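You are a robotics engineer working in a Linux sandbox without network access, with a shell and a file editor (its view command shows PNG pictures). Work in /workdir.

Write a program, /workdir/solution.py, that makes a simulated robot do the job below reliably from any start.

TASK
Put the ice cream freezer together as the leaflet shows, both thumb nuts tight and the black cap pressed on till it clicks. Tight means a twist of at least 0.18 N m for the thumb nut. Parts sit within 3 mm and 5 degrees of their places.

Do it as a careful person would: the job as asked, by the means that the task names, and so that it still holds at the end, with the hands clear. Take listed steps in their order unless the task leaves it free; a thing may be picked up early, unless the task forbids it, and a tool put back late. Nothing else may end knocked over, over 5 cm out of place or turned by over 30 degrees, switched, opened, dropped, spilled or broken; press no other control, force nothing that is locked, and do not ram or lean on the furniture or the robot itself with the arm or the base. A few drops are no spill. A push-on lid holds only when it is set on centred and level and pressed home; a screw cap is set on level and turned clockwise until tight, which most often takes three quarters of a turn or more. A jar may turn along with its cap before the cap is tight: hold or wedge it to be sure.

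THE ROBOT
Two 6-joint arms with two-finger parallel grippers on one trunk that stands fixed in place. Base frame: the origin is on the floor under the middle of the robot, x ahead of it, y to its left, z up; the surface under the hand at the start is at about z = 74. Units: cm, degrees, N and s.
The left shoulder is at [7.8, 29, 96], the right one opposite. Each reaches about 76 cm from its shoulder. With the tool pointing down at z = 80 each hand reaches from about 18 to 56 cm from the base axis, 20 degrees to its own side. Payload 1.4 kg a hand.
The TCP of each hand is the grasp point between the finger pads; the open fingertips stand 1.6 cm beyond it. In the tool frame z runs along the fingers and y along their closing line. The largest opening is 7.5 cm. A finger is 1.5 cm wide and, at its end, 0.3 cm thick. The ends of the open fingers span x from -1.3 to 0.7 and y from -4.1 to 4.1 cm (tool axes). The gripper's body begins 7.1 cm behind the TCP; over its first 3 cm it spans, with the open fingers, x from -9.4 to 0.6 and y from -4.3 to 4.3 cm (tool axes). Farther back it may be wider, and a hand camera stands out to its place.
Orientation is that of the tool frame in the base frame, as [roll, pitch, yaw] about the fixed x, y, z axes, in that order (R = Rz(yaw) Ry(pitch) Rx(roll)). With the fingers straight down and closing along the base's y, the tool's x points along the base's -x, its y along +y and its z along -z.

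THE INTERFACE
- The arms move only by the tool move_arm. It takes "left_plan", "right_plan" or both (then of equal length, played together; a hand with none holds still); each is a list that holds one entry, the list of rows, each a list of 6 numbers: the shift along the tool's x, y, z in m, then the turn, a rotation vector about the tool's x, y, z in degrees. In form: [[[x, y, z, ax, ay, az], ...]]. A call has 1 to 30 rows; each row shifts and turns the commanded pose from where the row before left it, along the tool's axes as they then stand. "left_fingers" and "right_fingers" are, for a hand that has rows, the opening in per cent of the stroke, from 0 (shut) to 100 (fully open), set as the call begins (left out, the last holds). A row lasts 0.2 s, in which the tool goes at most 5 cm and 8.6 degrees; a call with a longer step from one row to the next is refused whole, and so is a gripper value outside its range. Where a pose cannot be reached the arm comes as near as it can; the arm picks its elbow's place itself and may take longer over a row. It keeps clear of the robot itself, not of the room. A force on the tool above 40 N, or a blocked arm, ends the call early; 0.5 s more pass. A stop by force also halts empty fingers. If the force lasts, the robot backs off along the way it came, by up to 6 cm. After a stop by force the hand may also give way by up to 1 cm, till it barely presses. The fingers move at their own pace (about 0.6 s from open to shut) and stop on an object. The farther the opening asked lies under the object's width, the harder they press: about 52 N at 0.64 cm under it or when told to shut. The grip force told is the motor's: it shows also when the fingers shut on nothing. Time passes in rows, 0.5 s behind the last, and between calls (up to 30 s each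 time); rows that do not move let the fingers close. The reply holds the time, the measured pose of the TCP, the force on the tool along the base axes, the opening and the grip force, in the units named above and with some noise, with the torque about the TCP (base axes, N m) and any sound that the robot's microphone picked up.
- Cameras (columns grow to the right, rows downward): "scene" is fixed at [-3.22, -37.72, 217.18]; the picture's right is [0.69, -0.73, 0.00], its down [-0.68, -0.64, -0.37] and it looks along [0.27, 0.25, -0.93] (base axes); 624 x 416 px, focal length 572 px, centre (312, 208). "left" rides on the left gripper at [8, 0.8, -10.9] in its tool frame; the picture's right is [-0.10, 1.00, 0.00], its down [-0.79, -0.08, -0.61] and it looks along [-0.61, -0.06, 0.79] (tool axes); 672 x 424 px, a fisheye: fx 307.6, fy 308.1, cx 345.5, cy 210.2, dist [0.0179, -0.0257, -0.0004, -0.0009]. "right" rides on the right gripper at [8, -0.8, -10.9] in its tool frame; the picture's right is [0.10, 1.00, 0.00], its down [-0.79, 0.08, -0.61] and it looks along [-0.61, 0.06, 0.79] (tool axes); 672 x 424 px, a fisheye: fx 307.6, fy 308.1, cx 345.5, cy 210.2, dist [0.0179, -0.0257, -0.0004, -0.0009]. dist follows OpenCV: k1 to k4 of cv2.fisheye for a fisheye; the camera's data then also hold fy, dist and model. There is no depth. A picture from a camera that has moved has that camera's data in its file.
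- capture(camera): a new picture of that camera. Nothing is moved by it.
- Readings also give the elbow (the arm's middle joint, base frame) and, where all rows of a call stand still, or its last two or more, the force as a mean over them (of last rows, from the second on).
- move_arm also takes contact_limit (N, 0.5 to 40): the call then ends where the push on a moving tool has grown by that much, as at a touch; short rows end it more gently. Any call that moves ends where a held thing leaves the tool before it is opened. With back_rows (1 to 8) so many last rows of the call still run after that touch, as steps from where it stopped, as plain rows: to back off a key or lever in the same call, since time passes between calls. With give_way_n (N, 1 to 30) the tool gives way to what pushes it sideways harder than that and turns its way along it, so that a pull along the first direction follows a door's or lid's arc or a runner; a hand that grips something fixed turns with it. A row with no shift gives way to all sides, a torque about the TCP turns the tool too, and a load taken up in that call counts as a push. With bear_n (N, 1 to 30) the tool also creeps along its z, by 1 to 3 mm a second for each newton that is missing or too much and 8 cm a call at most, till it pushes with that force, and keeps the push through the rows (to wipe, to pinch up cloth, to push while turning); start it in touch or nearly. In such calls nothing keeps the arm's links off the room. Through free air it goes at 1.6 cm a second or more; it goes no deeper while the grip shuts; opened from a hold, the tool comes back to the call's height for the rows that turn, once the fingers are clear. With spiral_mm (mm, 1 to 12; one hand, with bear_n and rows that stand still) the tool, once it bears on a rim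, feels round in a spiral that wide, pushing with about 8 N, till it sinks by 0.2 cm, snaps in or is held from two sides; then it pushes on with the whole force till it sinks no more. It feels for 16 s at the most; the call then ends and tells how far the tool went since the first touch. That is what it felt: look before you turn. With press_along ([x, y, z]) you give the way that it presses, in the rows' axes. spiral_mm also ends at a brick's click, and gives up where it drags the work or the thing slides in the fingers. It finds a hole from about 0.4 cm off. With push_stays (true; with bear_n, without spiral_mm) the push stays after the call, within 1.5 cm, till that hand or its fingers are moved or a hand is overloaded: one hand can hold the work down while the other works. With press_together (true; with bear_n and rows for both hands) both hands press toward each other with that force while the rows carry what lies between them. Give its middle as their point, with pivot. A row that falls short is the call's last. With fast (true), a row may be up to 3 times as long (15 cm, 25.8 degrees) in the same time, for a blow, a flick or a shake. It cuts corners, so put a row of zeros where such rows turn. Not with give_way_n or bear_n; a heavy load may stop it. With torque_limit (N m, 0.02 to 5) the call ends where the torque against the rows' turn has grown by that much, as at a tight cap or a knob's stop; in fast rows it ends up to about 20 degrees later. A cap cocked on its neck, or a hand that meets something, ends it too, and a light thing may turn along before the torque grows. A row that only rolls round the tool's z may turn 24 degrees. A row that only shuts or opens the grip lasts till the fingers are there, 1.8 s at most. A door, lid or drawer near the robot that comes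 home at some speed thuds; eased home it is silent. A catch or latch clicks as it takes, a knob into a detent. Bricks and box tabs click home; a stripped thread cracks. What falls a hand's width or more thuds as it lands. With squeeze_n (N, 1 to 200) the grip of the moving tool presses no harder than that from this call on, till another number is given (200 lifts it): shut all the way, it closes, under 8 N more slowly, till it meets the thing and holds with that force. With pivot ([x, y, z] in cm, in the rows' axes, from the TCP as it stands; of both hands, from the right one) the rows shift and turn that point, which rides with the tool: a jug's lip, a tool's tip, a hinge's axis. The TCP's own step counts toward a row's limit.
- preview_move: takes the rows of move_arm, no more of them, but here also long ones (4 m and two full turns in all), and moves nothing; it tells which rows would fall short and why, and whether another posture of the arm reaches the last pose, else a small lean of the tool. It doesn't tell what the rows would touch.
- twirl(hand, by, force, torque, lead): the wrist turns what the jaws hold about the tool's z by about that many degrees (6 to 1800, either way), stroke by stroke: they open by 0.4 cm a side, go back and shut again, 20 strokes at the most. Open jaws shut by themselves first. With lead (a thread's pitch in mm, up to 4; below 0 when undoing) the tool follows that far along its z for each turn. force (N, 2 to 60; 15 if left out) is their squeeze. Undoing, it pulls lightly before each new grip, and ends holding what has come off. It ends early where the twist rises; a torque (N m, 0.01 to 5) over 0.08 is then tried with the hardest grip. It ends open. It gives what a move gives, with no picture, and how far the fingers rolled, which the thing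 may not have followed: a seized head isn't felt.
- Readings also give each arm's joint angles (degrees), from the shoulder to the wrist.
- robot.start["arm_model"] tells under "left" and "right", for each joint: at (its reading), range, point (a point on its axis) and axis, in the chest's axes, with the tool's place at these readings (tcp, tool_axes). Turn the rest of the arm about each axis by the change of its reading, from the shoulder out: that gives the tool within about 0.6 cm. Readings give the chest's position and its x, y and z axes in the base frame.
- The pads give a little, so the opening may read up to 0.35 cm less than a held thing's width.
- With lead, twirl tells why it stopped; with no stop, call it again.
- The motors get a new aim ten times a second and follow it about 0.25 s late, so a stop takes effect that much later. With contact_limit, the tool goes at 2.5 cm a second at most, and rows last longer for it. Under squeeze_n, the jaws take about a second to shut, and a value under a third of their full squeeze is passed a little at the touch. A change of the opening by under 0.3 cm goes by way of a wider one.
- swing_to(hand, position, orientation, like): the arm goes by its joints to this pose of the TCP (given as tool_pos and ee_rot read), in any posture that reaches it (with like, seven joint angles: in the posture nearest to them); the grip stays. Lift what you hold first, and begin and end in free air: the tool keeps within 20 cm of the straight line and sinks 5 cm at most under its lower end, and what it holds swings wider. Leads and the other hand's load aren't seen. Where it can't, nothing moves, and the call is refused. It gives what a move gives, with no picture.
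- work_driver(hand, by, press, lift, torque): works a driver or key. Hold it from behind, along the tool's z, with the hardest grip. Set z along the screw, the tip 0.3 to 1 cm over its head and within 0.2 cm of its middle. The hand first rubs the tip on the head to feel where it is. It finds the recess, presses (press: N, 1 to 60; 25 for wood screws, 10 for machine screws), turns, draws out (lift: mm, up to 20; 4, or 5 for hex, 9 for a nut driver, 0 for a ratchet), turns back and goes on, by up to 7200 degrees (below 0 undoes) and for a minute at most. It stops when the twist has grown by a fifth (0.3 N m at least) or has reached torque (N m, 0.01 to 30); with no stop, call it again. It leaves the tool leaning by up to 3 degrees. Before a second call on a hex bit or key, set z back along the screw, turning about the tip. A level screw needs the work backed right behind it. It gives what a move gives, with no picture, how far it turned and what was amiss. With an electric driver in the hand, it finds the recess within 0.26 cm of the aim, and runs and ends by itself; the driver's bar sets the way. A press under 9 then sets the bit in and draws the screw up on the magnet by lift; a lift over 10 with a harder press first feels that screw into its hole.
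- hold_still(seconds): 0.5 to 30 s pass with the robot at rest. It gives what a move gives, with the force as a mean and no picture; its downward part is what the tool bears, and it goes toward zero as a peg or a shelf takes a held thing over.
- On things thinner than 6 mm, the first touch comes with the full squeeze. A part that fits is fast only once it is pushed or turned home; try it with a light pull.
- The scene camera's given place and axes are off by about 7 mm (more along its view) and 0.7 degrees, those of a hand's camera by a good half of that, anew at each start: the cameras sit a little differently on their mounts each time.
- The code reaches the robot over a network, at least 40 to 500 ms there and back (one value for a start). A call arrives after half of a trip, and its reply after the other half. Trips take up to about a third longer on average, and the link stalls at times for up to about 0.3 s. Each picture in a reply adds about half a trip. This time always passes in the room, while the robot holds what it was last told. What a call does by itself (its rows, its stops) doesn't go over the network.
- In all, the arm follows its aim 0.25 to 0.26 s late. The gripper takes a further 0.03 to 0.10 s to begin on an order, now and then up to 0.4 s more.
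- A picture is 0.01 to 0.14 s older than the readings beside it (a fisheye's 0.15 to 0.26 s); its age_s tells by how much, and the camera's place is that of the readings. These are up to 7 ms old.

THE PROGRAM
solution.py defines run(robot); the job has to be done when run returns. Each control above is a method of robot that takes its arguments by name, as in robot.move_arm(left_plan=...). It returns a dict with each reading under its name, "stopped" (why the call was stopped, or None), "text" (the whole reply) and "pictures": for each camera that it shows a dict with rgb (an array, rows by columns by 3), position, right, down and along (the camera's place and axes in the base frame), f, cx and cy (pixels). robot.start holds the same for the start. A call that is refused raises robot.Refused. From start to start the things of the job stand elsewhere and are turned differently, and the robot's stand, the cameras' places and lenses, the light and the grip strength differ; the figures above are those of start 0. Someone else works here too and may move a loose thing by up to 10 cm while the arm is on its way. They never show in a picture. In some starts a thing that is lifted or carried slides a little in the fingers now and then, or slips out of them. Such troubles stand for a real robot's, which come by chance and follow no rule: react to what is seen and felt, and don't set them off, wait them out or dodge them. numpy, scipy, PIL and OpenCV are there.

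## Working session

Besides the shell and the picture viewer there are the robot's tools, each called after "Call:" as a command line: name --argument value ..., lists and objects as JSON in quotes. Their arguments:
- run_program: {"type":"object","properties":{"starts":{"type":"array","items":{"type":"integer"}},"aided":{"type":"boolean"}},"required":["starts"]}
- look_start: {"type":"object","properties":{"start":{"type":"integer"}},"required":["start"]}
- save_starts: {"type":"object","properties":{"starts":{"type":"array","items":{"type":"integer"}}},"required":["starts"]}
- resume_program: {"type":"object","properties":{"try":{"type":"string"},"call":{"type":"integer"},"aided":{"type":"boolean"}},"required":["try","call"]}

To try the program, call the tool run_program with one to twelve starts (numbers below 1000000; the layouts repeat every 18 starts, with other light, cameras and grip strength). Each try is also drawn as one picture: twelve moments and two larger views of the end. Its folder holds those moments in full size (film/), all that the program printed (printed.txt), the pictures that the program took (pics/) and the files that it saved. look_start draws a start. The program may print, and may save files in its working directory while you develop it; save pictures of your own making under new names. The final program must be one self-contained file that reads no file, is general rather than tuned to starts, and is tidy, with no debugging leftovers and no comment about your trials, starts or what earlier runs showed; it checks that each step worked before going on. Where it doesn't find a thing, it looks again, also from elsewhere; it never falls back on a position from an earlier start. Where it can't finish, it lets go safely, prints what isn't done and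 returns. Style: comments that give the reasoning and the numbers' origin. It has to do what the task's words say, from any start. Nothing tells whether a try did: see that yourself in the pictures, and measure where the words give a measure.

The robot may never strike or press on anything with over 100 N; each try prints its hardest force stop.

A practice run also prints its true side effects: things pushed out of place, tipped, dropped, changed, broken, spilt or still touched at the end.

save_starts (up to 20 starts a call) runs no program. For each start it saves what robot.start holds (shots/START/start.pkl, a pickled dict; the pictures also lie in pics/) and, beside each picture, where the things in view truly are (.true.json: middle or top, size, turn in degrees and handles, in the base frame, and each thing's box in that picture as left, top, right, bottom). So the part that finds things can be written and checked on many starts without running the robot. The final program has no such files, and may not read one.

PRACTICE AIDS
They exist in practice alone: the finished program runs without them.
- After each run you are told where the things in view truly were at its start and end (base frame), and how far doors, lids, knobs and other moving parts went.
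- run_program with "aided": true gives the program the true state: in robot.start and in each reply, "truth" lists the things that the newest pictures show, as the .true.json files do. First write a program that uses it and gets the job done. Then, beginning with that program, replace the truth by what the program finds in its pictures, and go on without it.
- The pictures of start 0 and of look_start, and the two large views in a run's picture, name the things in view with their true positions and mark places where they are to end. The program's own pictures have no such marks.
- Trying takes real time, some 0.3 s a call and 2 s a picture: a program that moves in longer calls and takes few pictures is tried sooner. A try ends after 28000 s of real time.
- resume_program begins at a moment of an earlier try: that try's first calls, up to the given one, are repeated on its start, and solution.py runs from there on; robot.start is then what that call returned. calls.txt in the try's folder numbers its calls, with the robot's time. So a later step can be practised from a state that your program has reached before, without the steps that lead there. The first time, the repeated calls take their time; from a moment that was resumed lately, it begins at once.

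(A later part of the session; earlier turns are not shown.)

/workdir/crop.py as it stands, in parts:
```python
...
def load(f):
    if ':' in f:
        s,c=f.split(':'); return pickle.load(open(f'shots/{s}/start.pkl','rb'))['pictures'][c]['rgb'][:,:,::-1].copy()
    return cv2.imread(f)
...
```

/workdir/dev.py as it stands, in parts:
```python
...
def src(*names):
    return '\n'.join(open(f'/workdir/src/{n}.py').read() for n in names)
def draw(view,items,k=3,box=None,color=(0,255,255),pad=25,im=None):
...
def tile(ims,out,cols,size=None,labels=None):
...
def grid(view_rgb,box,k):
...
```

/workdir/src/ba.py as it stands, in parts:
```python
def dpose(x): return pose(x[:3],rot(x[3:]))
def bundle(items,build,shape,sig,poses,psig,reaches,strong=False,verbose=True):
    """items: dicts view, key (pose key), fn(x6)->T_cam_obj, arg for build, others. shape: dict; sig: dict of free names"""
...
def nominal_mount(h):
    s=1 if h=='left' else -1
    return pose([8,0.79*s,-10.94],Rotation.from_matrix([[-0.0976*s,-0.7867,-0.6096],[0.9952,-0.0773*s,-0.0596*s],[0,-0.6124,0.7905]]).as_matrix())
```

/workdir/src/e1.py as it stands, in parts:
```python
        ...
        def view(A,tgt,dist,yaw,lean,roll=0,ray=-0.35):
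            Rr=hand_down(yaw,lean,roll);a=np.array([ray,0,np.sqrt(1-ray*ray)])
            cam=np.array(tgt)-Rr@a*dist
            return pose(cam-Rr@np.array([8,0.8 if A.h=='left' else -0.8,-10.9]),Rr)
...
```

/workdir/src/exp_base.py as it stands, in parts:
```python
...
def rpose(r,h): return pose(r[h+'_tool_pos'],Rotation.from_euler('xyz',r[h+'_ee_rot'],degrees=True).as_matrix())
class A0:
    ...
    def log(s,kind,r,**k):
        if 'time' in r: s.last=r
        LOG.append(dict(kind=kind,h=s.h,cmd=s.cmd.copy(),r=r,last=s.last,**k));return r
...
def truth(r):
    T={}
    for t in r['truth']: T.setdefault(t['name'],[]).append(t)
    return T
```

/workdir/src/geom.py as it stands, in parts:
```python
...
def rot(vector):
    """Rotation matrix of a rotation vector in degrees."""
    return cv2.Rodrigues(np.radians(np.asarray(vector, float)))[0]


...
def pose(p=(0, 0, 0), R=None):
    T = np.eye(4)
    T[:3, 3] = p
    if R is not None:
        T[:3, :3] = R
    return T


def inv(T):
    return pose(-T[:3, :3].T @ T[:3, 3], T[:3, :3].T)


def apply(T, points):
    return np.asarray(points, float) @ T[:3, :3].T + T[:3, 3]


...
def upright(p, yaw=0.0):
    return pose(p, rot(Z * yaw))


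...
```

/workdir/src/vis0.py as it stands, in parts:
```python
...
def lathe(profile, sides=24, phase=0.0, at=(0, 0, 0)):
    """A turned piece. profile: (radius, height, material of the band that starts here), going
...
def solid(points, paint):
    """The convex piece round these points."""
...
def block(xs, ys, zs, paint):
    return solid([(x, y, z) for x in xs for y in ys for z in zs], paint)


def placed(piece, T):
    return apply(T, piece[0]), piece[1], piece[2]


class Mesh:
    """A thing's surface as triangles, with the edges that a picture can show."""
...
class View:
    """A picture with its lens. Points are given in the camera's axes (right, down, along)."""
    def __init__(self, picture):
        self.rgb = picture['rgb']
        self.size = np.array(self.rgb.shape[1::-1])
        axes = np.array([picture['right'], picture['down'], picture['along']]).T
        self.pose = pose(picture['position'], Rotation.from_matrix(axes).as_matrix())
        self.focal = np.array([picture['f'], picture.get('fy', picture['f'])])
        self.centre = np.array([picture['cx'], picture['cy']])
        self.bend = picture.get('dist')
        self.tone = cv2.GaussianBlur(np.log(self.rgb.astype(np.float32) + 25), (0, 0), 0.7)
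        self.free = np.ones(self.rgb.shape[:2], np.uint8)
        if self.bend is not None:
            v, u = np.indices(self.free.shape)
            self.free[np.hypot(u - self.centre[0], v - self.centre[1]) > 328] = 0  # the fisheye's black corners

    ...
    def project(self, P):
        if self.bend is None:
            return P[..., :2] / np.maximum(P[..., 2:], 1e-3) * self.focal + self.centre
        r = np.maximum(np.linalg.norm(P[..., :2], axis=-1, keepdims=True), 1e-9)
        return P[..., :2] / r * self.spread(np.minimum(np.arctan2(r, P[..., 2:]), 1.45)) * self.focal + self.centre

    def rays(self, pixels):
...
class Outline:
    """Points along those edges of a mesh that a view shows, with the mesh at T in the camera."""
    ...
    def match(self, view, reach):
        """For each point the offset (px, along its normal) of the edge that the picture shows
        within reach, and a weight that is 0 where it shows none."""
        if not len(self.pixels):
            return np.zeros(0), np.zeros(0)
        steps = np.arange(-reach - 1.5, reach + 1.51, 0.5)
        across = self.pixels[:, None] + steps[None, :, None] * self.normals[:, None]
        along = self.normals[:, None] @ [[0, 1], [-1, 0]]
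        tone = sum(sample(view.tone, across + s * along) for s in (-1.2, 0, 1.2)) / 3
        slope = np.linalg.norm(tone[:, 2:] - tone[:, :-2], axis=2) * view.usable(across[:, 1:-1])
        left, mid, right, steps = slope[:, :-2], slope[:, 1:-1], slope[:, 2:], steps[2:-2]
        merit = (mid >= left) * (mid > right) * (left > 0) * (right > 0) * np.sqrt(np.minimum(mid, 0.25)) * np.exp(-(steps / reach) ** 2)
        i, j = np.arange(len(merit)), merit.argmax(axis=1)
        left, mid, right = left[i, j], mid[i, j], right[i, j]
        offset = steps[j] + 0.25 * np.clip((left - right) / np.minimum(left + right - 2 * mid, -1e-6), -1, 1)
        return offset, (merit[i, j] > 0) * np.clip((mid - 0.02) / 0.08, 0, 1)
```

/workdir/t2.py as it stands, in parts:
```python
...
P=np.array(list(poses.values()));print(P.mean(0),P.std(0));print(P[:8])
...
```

View /workdir/v/a.png

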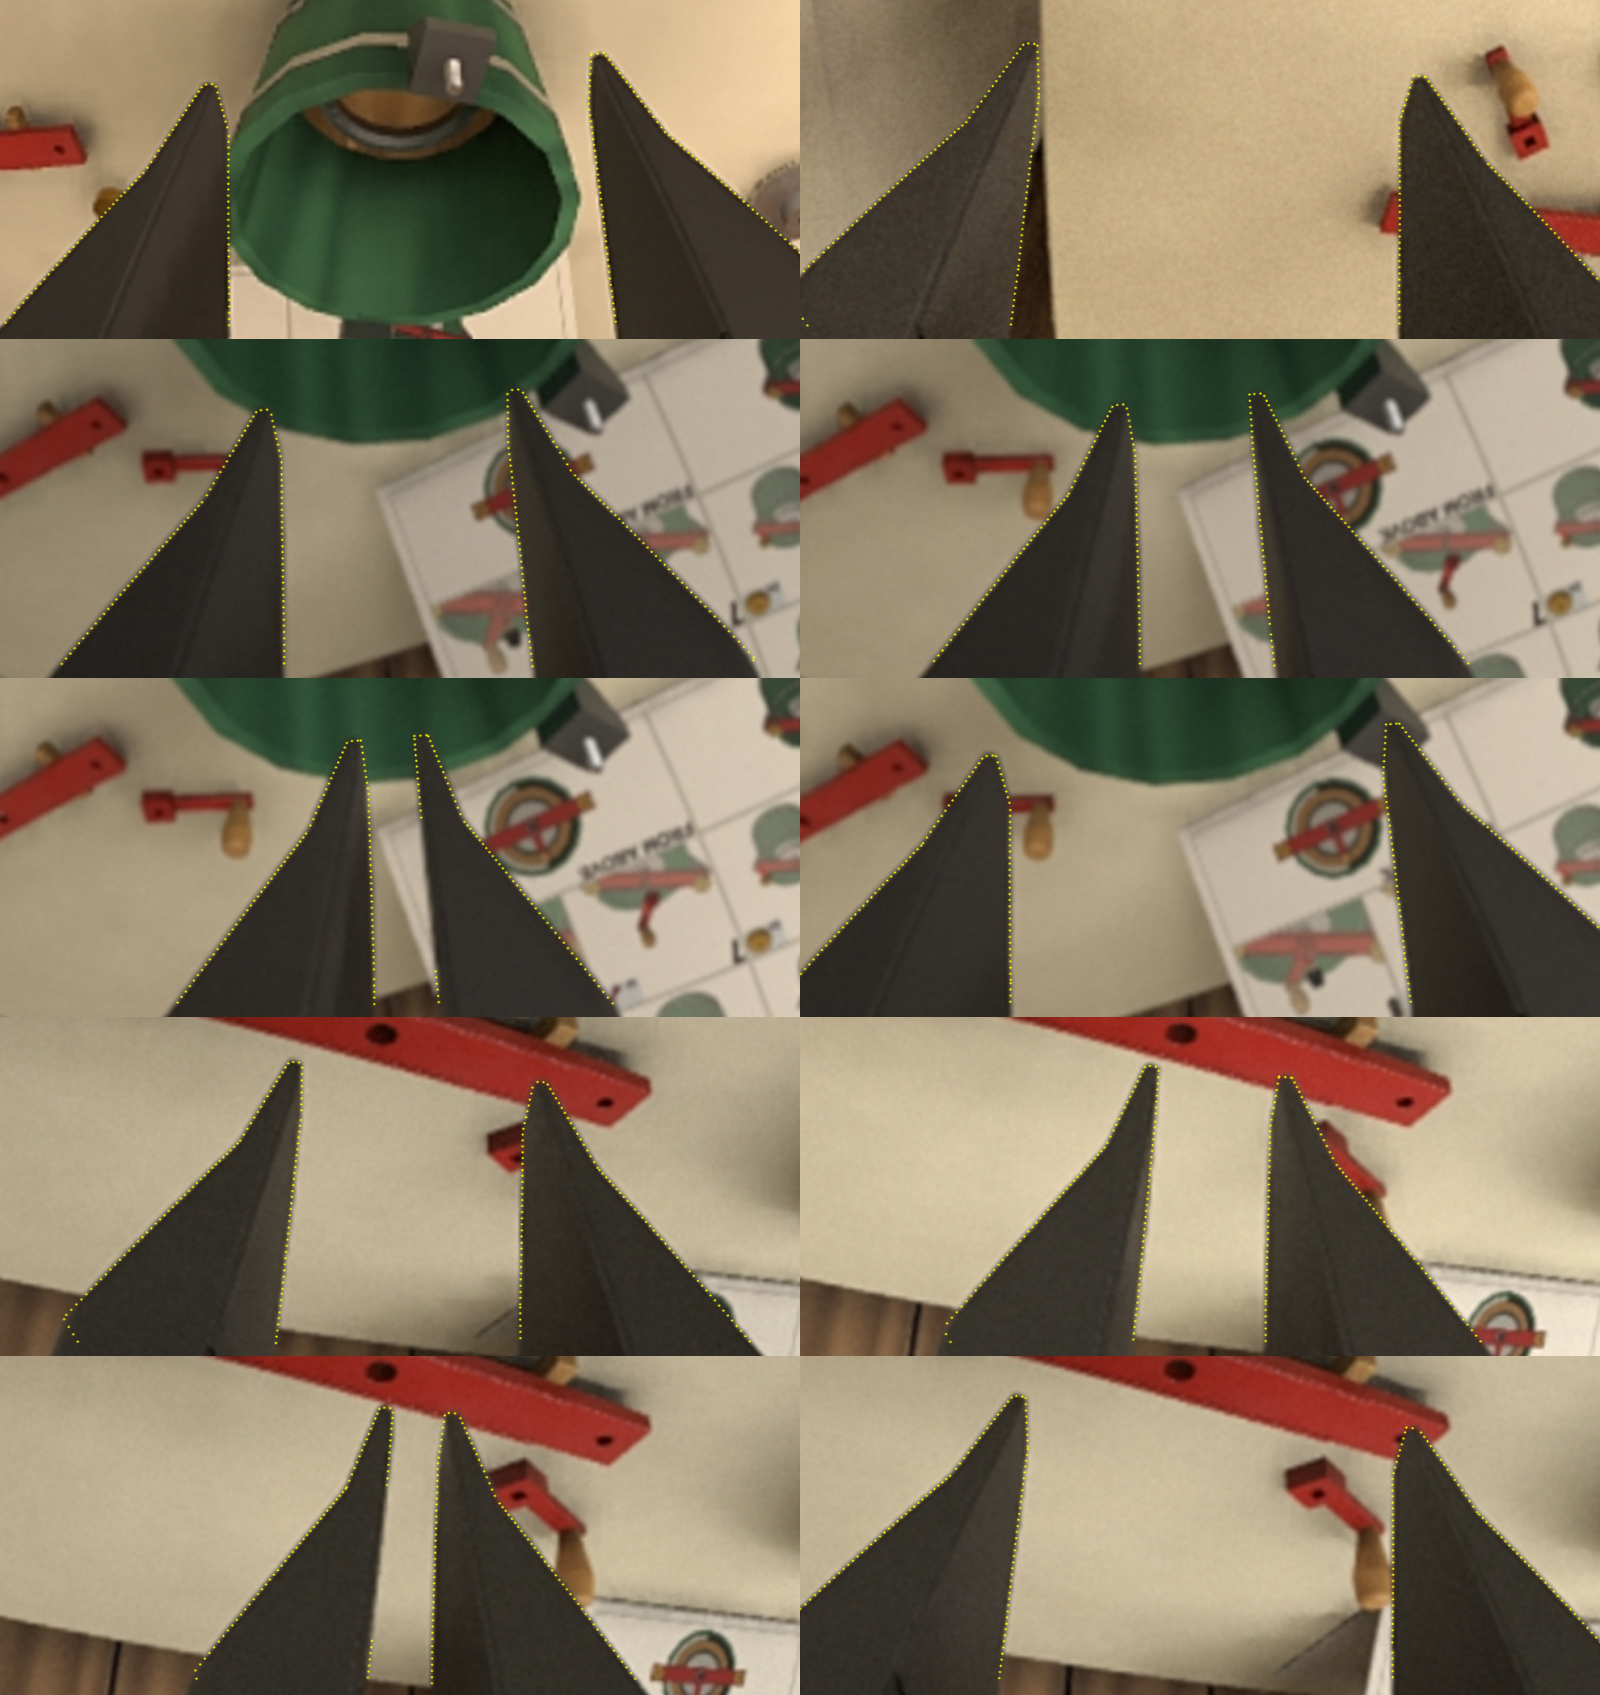

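```bash
cd /workdir; python3 - <<'E'
s=open('src/vis0.py').read()
s=s.replace("self.tone = cv2.GaussianBlur(np.log(self.rgb.astype(np.float32) + 25), (0, 0), 0.7)","self.tone = cv2.GaussianBlur(self.rgb.astype(np.float32), (0, 0), 0.7)")
s=s.replace("""        left, mid, right, steps = slope[:, :-2], slope[:, 1:-1], slope[:, 2:], steps[2:-2]
        merit = (mid >= left) * (mid > right) * (left > 0) * (right > 0) * np.sqrt(np.minimum(mid, 0.25)) * np.exp(-(steps / reach) ** 2)
        i, j = np.arange(len(merit)), merit.argmax(axis=1)
""","""        left, mid, right, steps = slope[:, :-2], slope[:, 1:-1], slope[:, 2:], steps[2:-2]
        contrast = mid / (tone[:, 2:-2].mean(axis=2) + 25)
        merit = (mid >= left) * (mid > right) * (left > 0) * (right > 0) * np.sqrt(np.minimum(contrast, 0.25)) * np.exp(-(steps / reach) ** 2)
        i, j = np.arange(len(merit)), merit.argmax(axis=1)
""").replace("np.clip((mid - 0.02) / 0.08, 0, 1)","np.clip((contrast[i, j] - 0.02) / 0.08, 0, 1)")
open('src/vis0.py','w').write(s)
E
python3 t2.py
cat > src/shapes0.py <<'E'
FING=dict(xf=0.65,zt=1.3,g0=0,t0=0.27,b0=-0.58,zk=-1.38,gk=0.08,tk=0.75,bk=-2.9,zs=-5.4,gs=0.3,ts=2.42,bs=-6.0)
def fingers(w,s=FING):
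    ps=[]
    for sg in (-1,1):
        def ring(z,g,t,xb,tb): return [(s['xf'],sg*(w/2+g),z),(s['xf'],sg*(w/2+t),z),(xb,sg*(w/2+g),z),(xb,sg*(w/2+tb),z)]
        a=ring(s['zt'],s['g0'],s['t0'],s['b0'],s['t0']);b=ring(s['zk'],s['gk'],s['tk'],s['bk'],s['tk']-.1);c=ring(s['zs'],s['gs'],s['ts'],s['bs'],1.);d=ring(-7.2,s['gs'],s['ts'],-8,1.)
        ps+=[solid(a+b,'dark'),solid(b+c+d,'dark')]
    ps.append(block((-9,0.9),(-6,6),(-11,-6.6),'dark'))
    return Mesh(*ps)
def mask_hand(v,Tc,w):
    m=fingers(w);P=apply(Tc,m.points);im=np.zeros_like(v.free)
    for f in m.faces:
        a,b,c=P[f];t=np.linspace(0,1,6)[:,None]
        cv2.fillPoly(im,[np.round(v.project(np.vstack([a+(b-a)*t,b+(c-b)*t,c+(a-c)*t]))).astype(np.int32)],1)
    v.free[cv2.dilate(im,np.ones((7,7),np.uint8))>0]=0
def pail(s,arg=None):
    N=s['N'];R=lambda z:s['rb']+(s['rt']-s['rb'])*z/s['h']
    def band(a,b): return [(R(a),a,'hoop'),(R(a)+s['bt'],a,'hoop'),(R(b)+s['bt'],b,'hoop'),(R(b),b,'green')]
    ps=[lathe([(0,0,'green'),(s['rb'],0,'green'),*band(s['a0'],s['a1']),*band(s['b0'],s['b1']),(s['rt'],s['h'],'green'),(s['ri'],s['h'],'green'),(s['rf'],s['zf'],'wood'),(0,s['zf'],'wood')],N,s['ph'])]
    ps.append(lathe([(s['so'],s['zf'],'iron'),(s['so2'],s['sh'],'iron'),(s['si'],s['sh'],'iron'),(s['si2'],s['zf'],'iron')],32))
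    for a in (0,180):
        T=upright((0,0,0),a)
        ps.append(placed(solid([(x,y*s['ew'],z) for y in (-1,1) for x,z in [(s['ei'],s['ez']),(s['eo'],s['ez']),(s['eo'],s['ez2']),(s['ei2'],s['ez3'])]],'iron'),T))
        ps.append(placed(lathe([(s['sr'],s['ez'],'steel'),(s['sr'],s['st']-.1,'steel'),(s['sr']-.08,s['st'],'steel'),(0,s['st'],'steel')],12,at=(s['sx'],0,0)),T))
    return Mesh(*ps)
PAIL=dict(N=14,ph=0,rb=7.2,rt=8.6,h=13,ri=7.8,rf=6.5,zf=1.0,bt=0.06,a0=1.6,a1=2.4,b0=10.2,b1=11.0,so=5,so2=5,si=4.5,si2=4.1,sh=2,ei=8.2,eo=11.3,ew=1.4,ez=14,ez2=13.2,ei2=8.2,ez3=10,sr=.25,sx=10,st=15.9)
def hand_views(run,h=None):
    out=[]
    for i,l in enumerate(pickle.load(open(f'/workdir/runs/{run}/log.pkl','rb'))):
        if l['kind']=='cap' and (h is None or l['h']==h) and l['h'] in l['r']['pictures']:
            v=View(l['r']['pictures'][l['h']]);v.h=l['h'];v.tool=rpose(l['last'],v.h);v.w=l['last'][v.h+'_gripper_width'];v.truth=truth(l['r']);v.l=l;v.i=i
            out.append(v)
    return out
E
cat > t3.py <<'E'
from dev import *
exec(src('geom','exp_base','vis0','ba','shapes0'))
V=hand_views('004_start2')
print([(i,v.h[0]) for i,v in enumerate(V)])
Tp=upright((45,15.7,74),29)
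ims=[]
for i in [26,27,31,32]:
    v=V[i];ims.append(draw(v,[Outline(v,pail(PAIL),inv(v.pose)@Tp).pixels],2,(130,0,560,270)))
tile(ims,'v/a.png',2)
E
python3 t3.py
```

```text
median |r| 0.6245774495404801 n 14570

median |r| 0.1294901211222619 n 13855
xf=0.655(0.040), zt=1.224(0.015), g0=-0.003(0.004), t0=0.268(0.005), b0=-0.567(0.043), zk=-1.431(0.020), gk=0.079(0.005), tk=0.746(0.007), bk=-2.895(0.049), zs=-5.400(0.001), gs=0.305(0.064), ts=2.396(0.007), bs=-5.938(0.320)
[ 0.01  0.03 -0.18 -0.1  -0.01  0.  ] [0.32 0.19 0.43 0.19 0.16 0.14]
[[ 0.2  -0.02 -0.23  0.1   0.18 -0.22]
 [ 0.04 -0.47 -0.22 -0.18 -0.15  0.14]
 [ 0.79 -0.06 -0.87 -0.05  0.27  0.15]
 [ 0.16  0.15  0.25  0.22  0.09 -0.28]
 [-0.16  0.14  0.19 -0.04 -0.13 -0.4 ]
 [-0.09 -0.18 -0.19  0.1  -0.04  0.38]
 [ 0.26  0.16 -0.52 -0.12 -0.14 -0.04]
 [-0.5  -0.12 -0.13  0.01 -0.36 -0.06]]
[(0, 'l'), (1, 'r'), (2, 'l'), (3, 'r'), (4, 'l'), (5, 'r'), (6, 'l'), (7, 'r'), (8, 'l'), (9, 'r'), (10, 'l'), (11, 'r'), (12, 'l'), (13, 'r'), (14, 'l'), (15, 'r'), (16, 'l'), (17, 'r'), (18, 'l'), (19, 'r'), (20, 'l'), (21, 'r'), (22, 'l'), (23, 'r'), (24, 'l'), (25, 'r'), (26, 'l'), (27, 'l'), (28, 'l'), (29, 'l'), (30, 'l'), (31, 'l'), (32, 'l'), (33, 'l'), (34, 'l'), (35, 'l'), (36, 'l'), (37, 'l'), (38, 'l'), (39, 'l'), (40, 'l'), (41, 'l'), (42, 'l'), (43, 'l'), (44, 'l'), (45, 'l'), (46, 'r'), (47, 'r'), (48, 'r'), (49, 'r'), (50, 'r'), (51, 'r'), (52, 'r'), (53, 'r'), (54, 'r'), (55, 'r'), (56, 'r'), (57, 'r'), (58, 'r')]
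```

View /workdir/v/a.png

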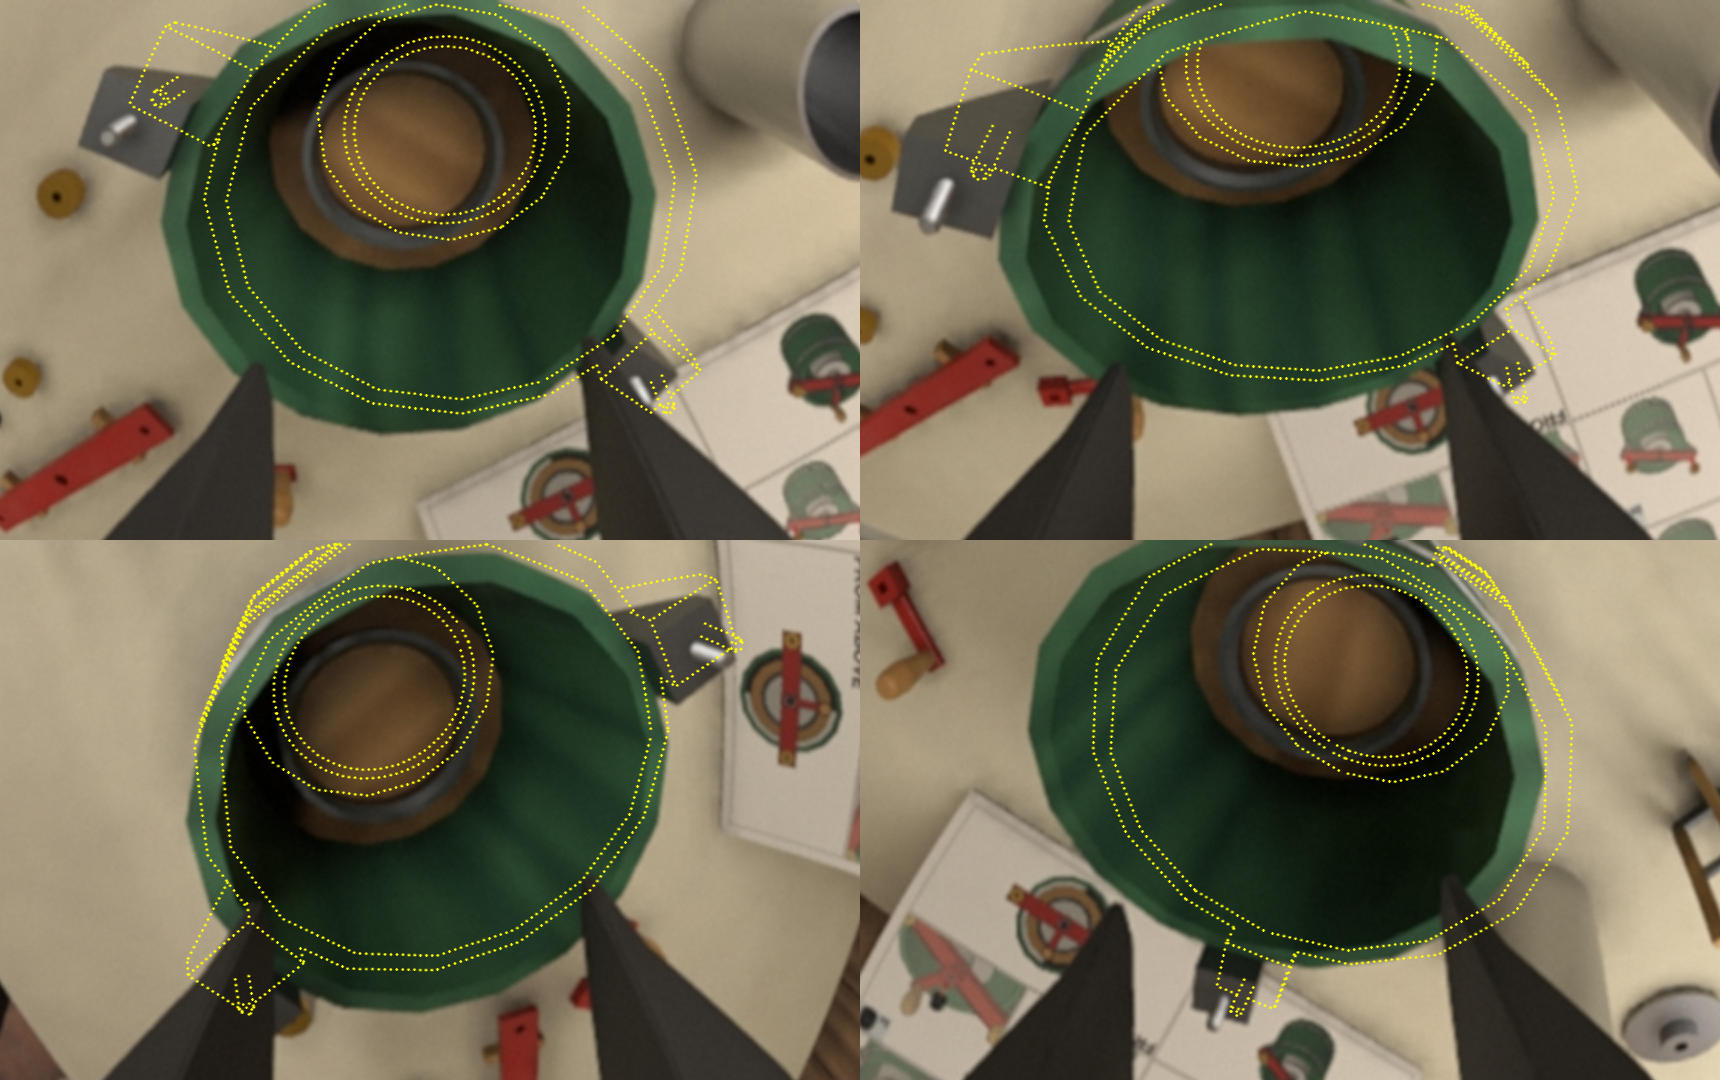

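```bash
cd /workdir; cat >> src/vis0.py <<'E'


def edge_maps(view, spread):
    """For eight directions, how clearly an edge across that direction lies within spread px."""
    if spread not in view.maps:
        gx, gy = (cv2.Sobel(view.tone, cv2.CV_32F, a, 1 - a, scale=0.125) for a in (1, 0))
        xx, xy, yy = ((a * b).sum(axis=2) for a, b in ((gx, gx), (gx, gy), (gy, gy)))
        contrast = np.sqrt(xx + yy) / (view.tone.mean(axis=2) + 25)
        ridge = contrast > 0.9 * cv2.blur(contrast, (5, 5)) + 0.008  # soft shadows have no ridge
        strength = np.clip((contrast - 0.02) / 0.08, 0, 1) * ridge * view.free
        angle = np.arctan2(2 * xy, xx - yy)
        disc = cv2.getStructuringElement(cv2.MORPH_ELLIPSE, (2 * spread + 1,) * 2)
        maps = [strength * np.clip(3.5 * np.cos(angle - k * np.pi / 4) - 2.4, 0, 1) for k in range(8)]
        view.maps[spread] = np.array([cv2.GaussianBlur(cv2.dilate(m.astype(np.float32), disc), (0, 0), 0.4 + 0.6 * spread) for m in maps])
    return view.maps[spread]


def best_shift(view, outline, reach, spread):
    """The shift (px) within reach that lays the outline best on the picture's edges, and its score."""
    maps, steps = edge_maps(view, spread), np.arange(-reach, reach + 1, max(1, spread))
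    shifts = np.stack(np.meshgrid(steps, steps), axis=-1).reshape(-1, 2)
    some = slice(None, None, 1 + len(outline.pixels) // 300)
    kind = np.round(np.arctan2(outline.normals[some, 1], outline.normals[some, 0]) * 8 / np.pi).astype(int) % 8
    at = np.clip(np.round(outline.pixels[some]).astype(int) + shifts[:, None], 0, view.size - 1)
    scores = maps[kind, at[..., 1], at[..., 0]].mean(axis=1)
    return shifts[scores.argmax()], scores.max()
E
sed -i 's/        self.bend = picture.get(.dist.)/&\n        self.maps = {}/' src/vis0.py
cat >> src/shapes0.py <<'E'
def coarse(v,mesh,T,reach=36,spread=2):
    ol=Outline(v,mesh,T)
    if len(ol.pixels)<10: return T,0
    sh,sc=best_shift(v,ol,reach,spread);c=ol.pixels.mean(0);a,b=v.rays(c),v.rays(c+sh)
    return pose(R=rot(np.degrees(np.cross(a,b))))@T,sc
def item(v,T,key,poses,**k):
    poses[key]=np.zeros(6)
    return dict(view=v,key=key,fn=lambda x:T@dpose(x),**k)
def tpose(t): return upright([*t['centre'][:2],t['foot_top_z'][0]],t['yaw'])
E
cat > t3.py <<'E'
from dev import *
exec(src('geom','exp_base','vis0','ba','shapes0'))
V=hand_views('004_start2');V=[V[i] for i in [0,1,9,26,27,28,29,30,31,32,33,39,41]]
V3=hand_views('004_start2')[:0]
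for f in ['004_left','009_left','011_left','021_left','031_left','000_left']:
    p=json.load(open(f'runs/003_start0/pics/{f}.json'));p['rgb']=cv2.imread(f'runs/003_start0/pics/{f}.png')[:,:,::-1].copy()
    v=View(p);v.h='left';v.w=7.49;v.truth={'freezer pail':[dict(centre=[46.3,11.6],foot_top_z=[74],yaw=-19)]};V.append(v)
for v in V: mask_hand(v,inv(nominal_mount(v.h)@pose([0,0,0])),v.w+.0);v.free=cv2.erode(v.free,np.ones((11,11),np.uint8))
for N,ph in [(14,0),(14,180/14),(16,0),(16,180/16)][int(sys.argv[1]):int(sys.argv[2])]:
    S=dict(PAIL,N=N,ph=ph);items=[];poses={}
    for i,v in enumerate(V):
        T,sc=coarse(v,pail(S),inv(v.pose)@tpose(v.truth['freezer pail'][0]));T,sc=coarse(v,pail(S),T,6,2)
        items.append(item(v,T,i,poses))
    bundle(items,pail,S,{},poses,[1]*3+[3]*3,[10,8,6],verbose=False)
    sig={k:.5 for k in S if k not in('N','ph')};sig.update(eo=.001,st=0.03,bt=.03)
    bundle(items,pail,S,sig,poses,[1]*3+[3]*3,[8,6,6,5,4,3,3,2,2])
    print(N,ph,np.mean([np.mean(it['w']*(np.abs(it['off'])<0.7)) for it in items]))
tile([draw(it['view'],[it['ol'].pixels],3,'auto',pad=8) for it in [items[i] for i in (1,5,7,13,15,16)]],'v/a.png',2,(850,560))
E
python3 t3.py 0 4
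```

```text
median |r| 0.492181112329394 n 17572
rb=7.618(0.010), rt=8.662(0.004), h=12.830(0.022), ri=7.724(0.004), rf=6.808(0.011), zf=1.086(0.032), bt=0.020(0.003), a0=1.611(0.019), a1=2.572(0.019), b0=9.688(0.022), b1=10.633(0.023), so=5.000(0.500), so2=5.000(0.500), si=4.500(0.500), si2=4.100(0.500), sh=2.000(0.500), ei=8.297(0.006), eo=11.300(0.001), ew=1.297(0.003), ez=14.126(0.023), ez2=13.349(0.026), ei2=8.271(0.017), ez3=9.284(0.033), sr=0.179(0.005), sx=9.963(0.008), st=15.853(0.023)
14 0 0.58664733
median |r| 0.4885686517042964 n 19410
rb=7.480(0.010), rt=8.646(0.005), h=12.901(0.023), ri=7.717(0.004), rf=6.782(0.011), zf=1.225(0.033), bt=0.016(0.003), a0=1.583(0.021), a1=2.570(0.021), b0=9.719(0.023), b1=10.670(0.023), so=4.766(0.057), so2=4.915(0.006), si=4.516(0.006), si2=4.100(0.500), sh=2.495(0.029), ei=8.301(0.006), eo=11.300(0.001), ew=1.295(0.003), ez=14.205(0.023), ez2=13.434(0.026), ei2=8.285(0.022), ez3=9.400(0.037), sr=0.218(0.005), sx=9.951(0.008), st=15.882(0.023)
14 12.857142857142858 0.55519235
median |r| 0.2259633583930547 n 19764
rb=7.554(0.009), rt=8.604(0.004), h=12.815(0.021), ri=7.690(0.004), rf=6.773(0.009), zf=1.092(0.028), bt=0.010(0.003), a0=1.585(0.017), a1=2.551(0.017), b0=9.645(0.021), b1=10.594(0.021), so=4.881(0.047), so2=4.967(0.007), si=4.106(0.006), si2=4.101(0.397), sh=2.038(0.025), ei=8.302(0.006), eo=11.300(0.001), ew=1.294(0.003), ez=14.111(0.022), ez2=13.332(0.024), ei2=8.261(0.017), ez3=9.269(0.032), sr=0.219(0.005), sx=9.965(0.008), st=15.825(0.022)
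16 0 0.7881401
median |r| 0.5457959634128764 n 19066
rb=7.522(0.010), rt=8.604(0.005), h=12.846(0.023), ri=7.686(0.005), rf=6.767(0.011), zf=1.139(0.033), bt=0.024(0.004), a0=1.633(0.021), a1=2.594(0.021), b0=9.715(0.023), b1=10.652(0.024), so=4.940(0.484), so2=4.963(0.007), si=4.107(0.006), si2=4.087(0.491), sh=2.056(0.029), ei=8.292(0.007), eo=11.300(0.001), ew=1.297(0.004), ez=14.148(0.024), ez2=13.372(0.027), ei2=8.267(0.022), ez3=9.310(0.035), sr=0.203(0.006), sx=9.922(0.009), st=15.862(0.023)
16 11.25 0.53723276
```

```bash
cd /workdir; python3 t3.py 2 3
```

```text
median |r| 0.2259633583930547 n 19764
rb=7.554(0.009), rt=8.604(0.004), h=12.815(0.021), ri=7.690(0.004), rf=6.773(0.009), zf=1.092(0.028), bt=0.010(0.003), a0=1.585(0.017), a1=2.551(0.017), b0=9.645(0.021), b1=10.594(0.021), so=4.881(0.047), so2=4.967(0.007), si=4.106(0.006), si2=4.101(0.397), sh=2.038(0.025), ei=8.302(0.006), eo=11.300(0.001), ew=1.294(0.003), ez=14.111(0.022), ez2=13.332(0.024), ei2=8.261(0.017), ez3=9.269(0.032), sr=0.219(0.005), sx=9.965(0.008), st=15.825(0.022)
16 0 0.7881401
```

View /workdir/v/a.png

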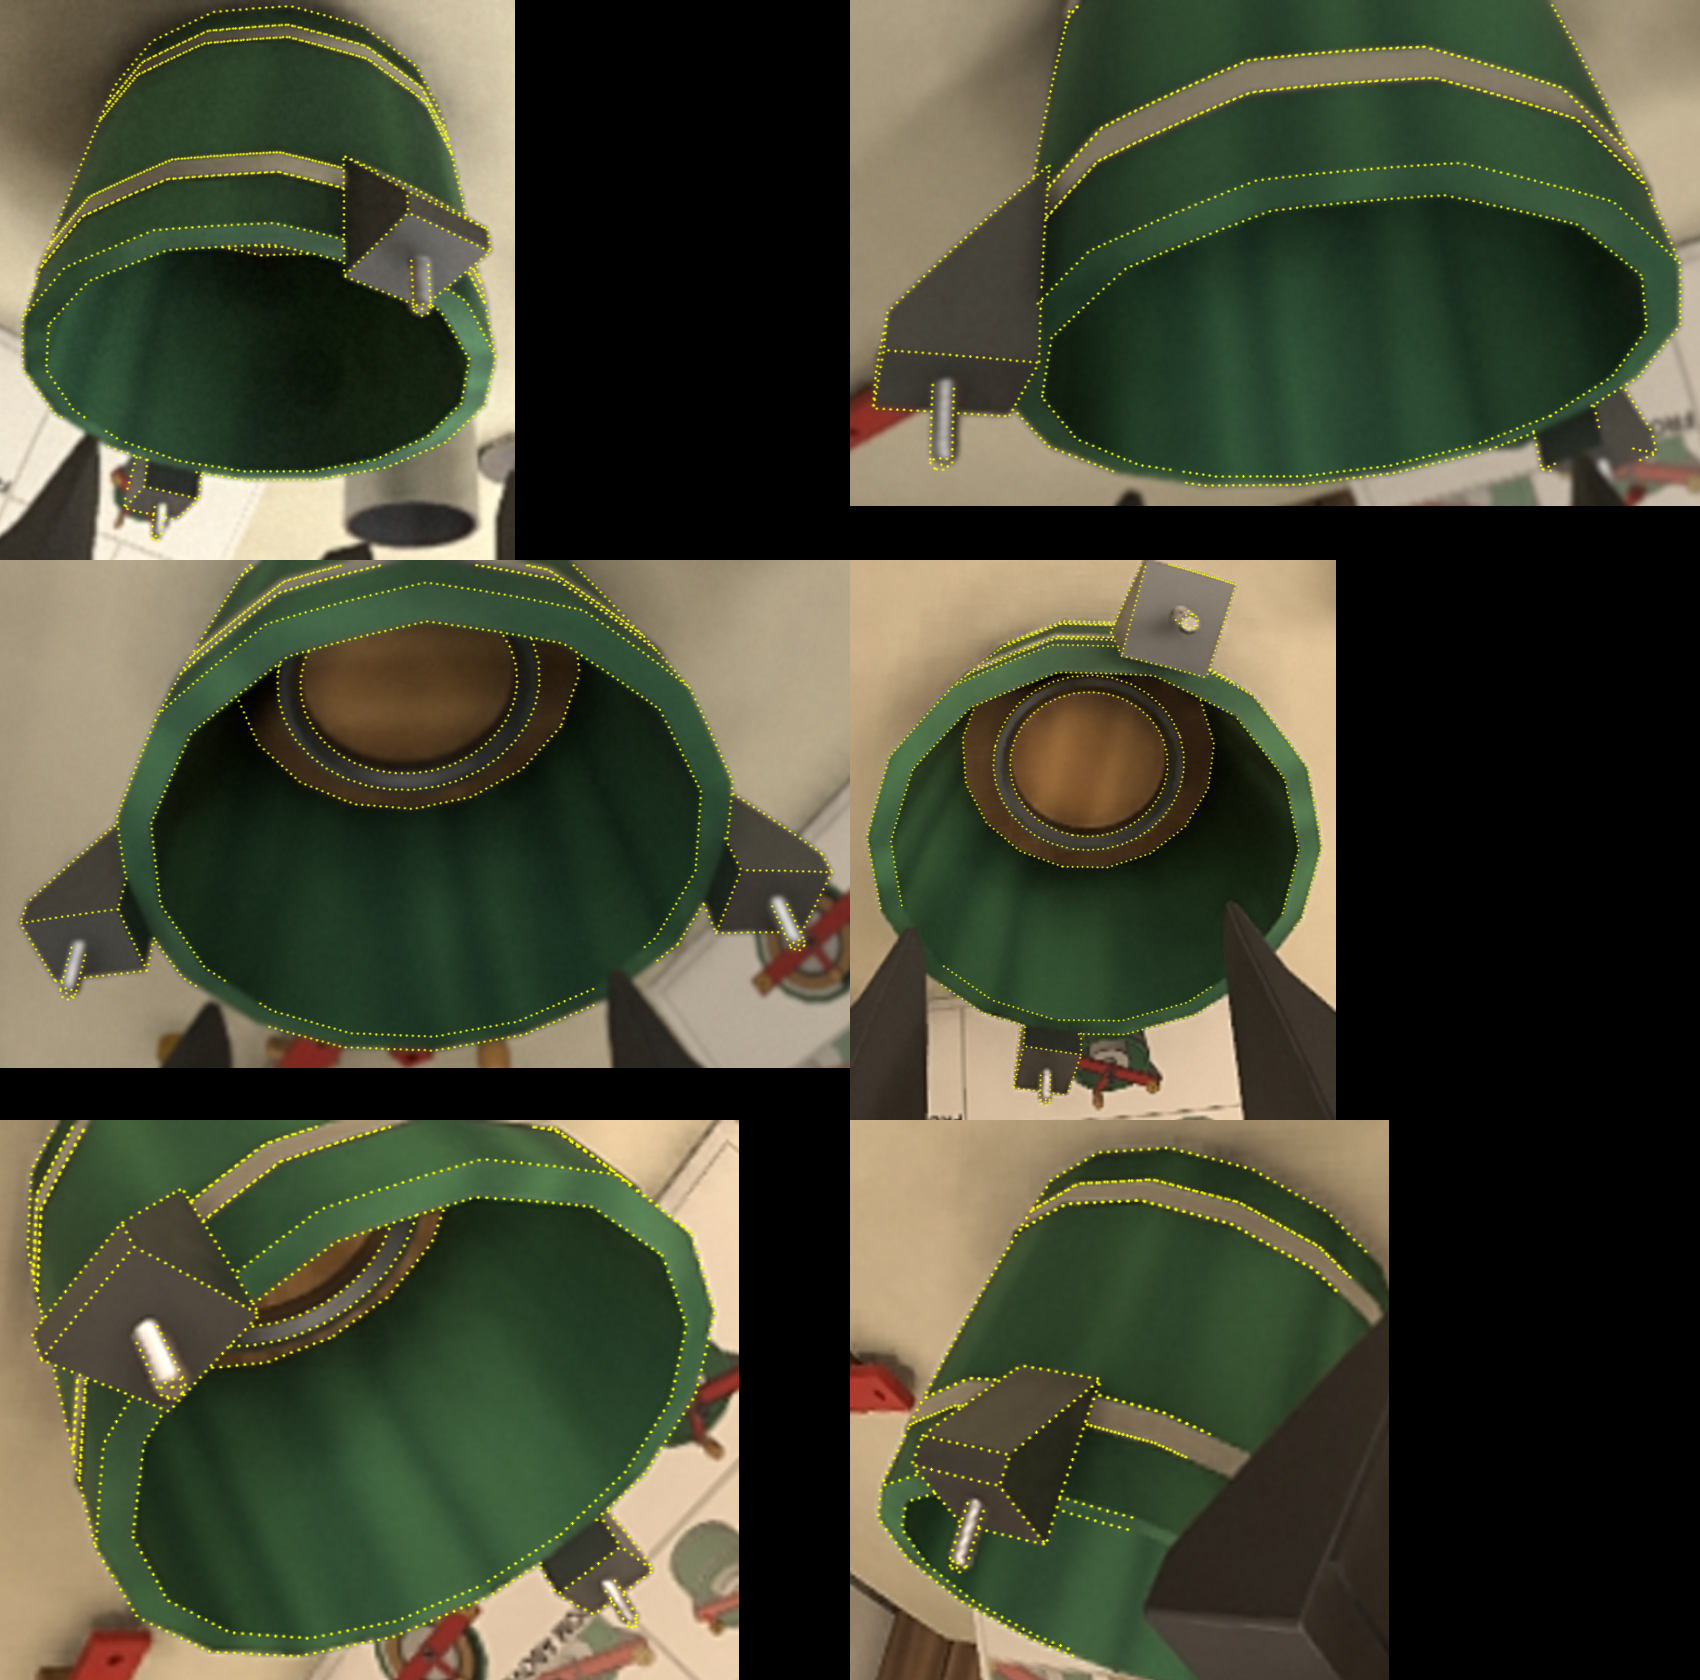

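```bash
cd /workdir; python3 - <<'E'
from dev import *
import cv2,numpy as np
P='runs/004_start2/pics/';Q='runs/003_start0/pics/'
L=[(P+'149_left.png',(260,20,420,180)),(P+'151_left.png',(260,10,420,170)),(Q+'025_left.png',(250,0,410,160)),(P+'170_right.png',(280,20,420,160)),(P+'172_right.png',(280,20,420,160)),(P+'177_right.png',(280,20,420,160)),(P+'179_right.png',(280,20,420,160)),(P+'166_right.png',(260,20,440,200)),(Q+'039_right.png',(290,40,440,190))]
tile([grid(cv2.imread(f)[:,:,::-1],b,4) for f,b in L],'v/a.png',3,(520,520))
E
```

```text
(no output)
```

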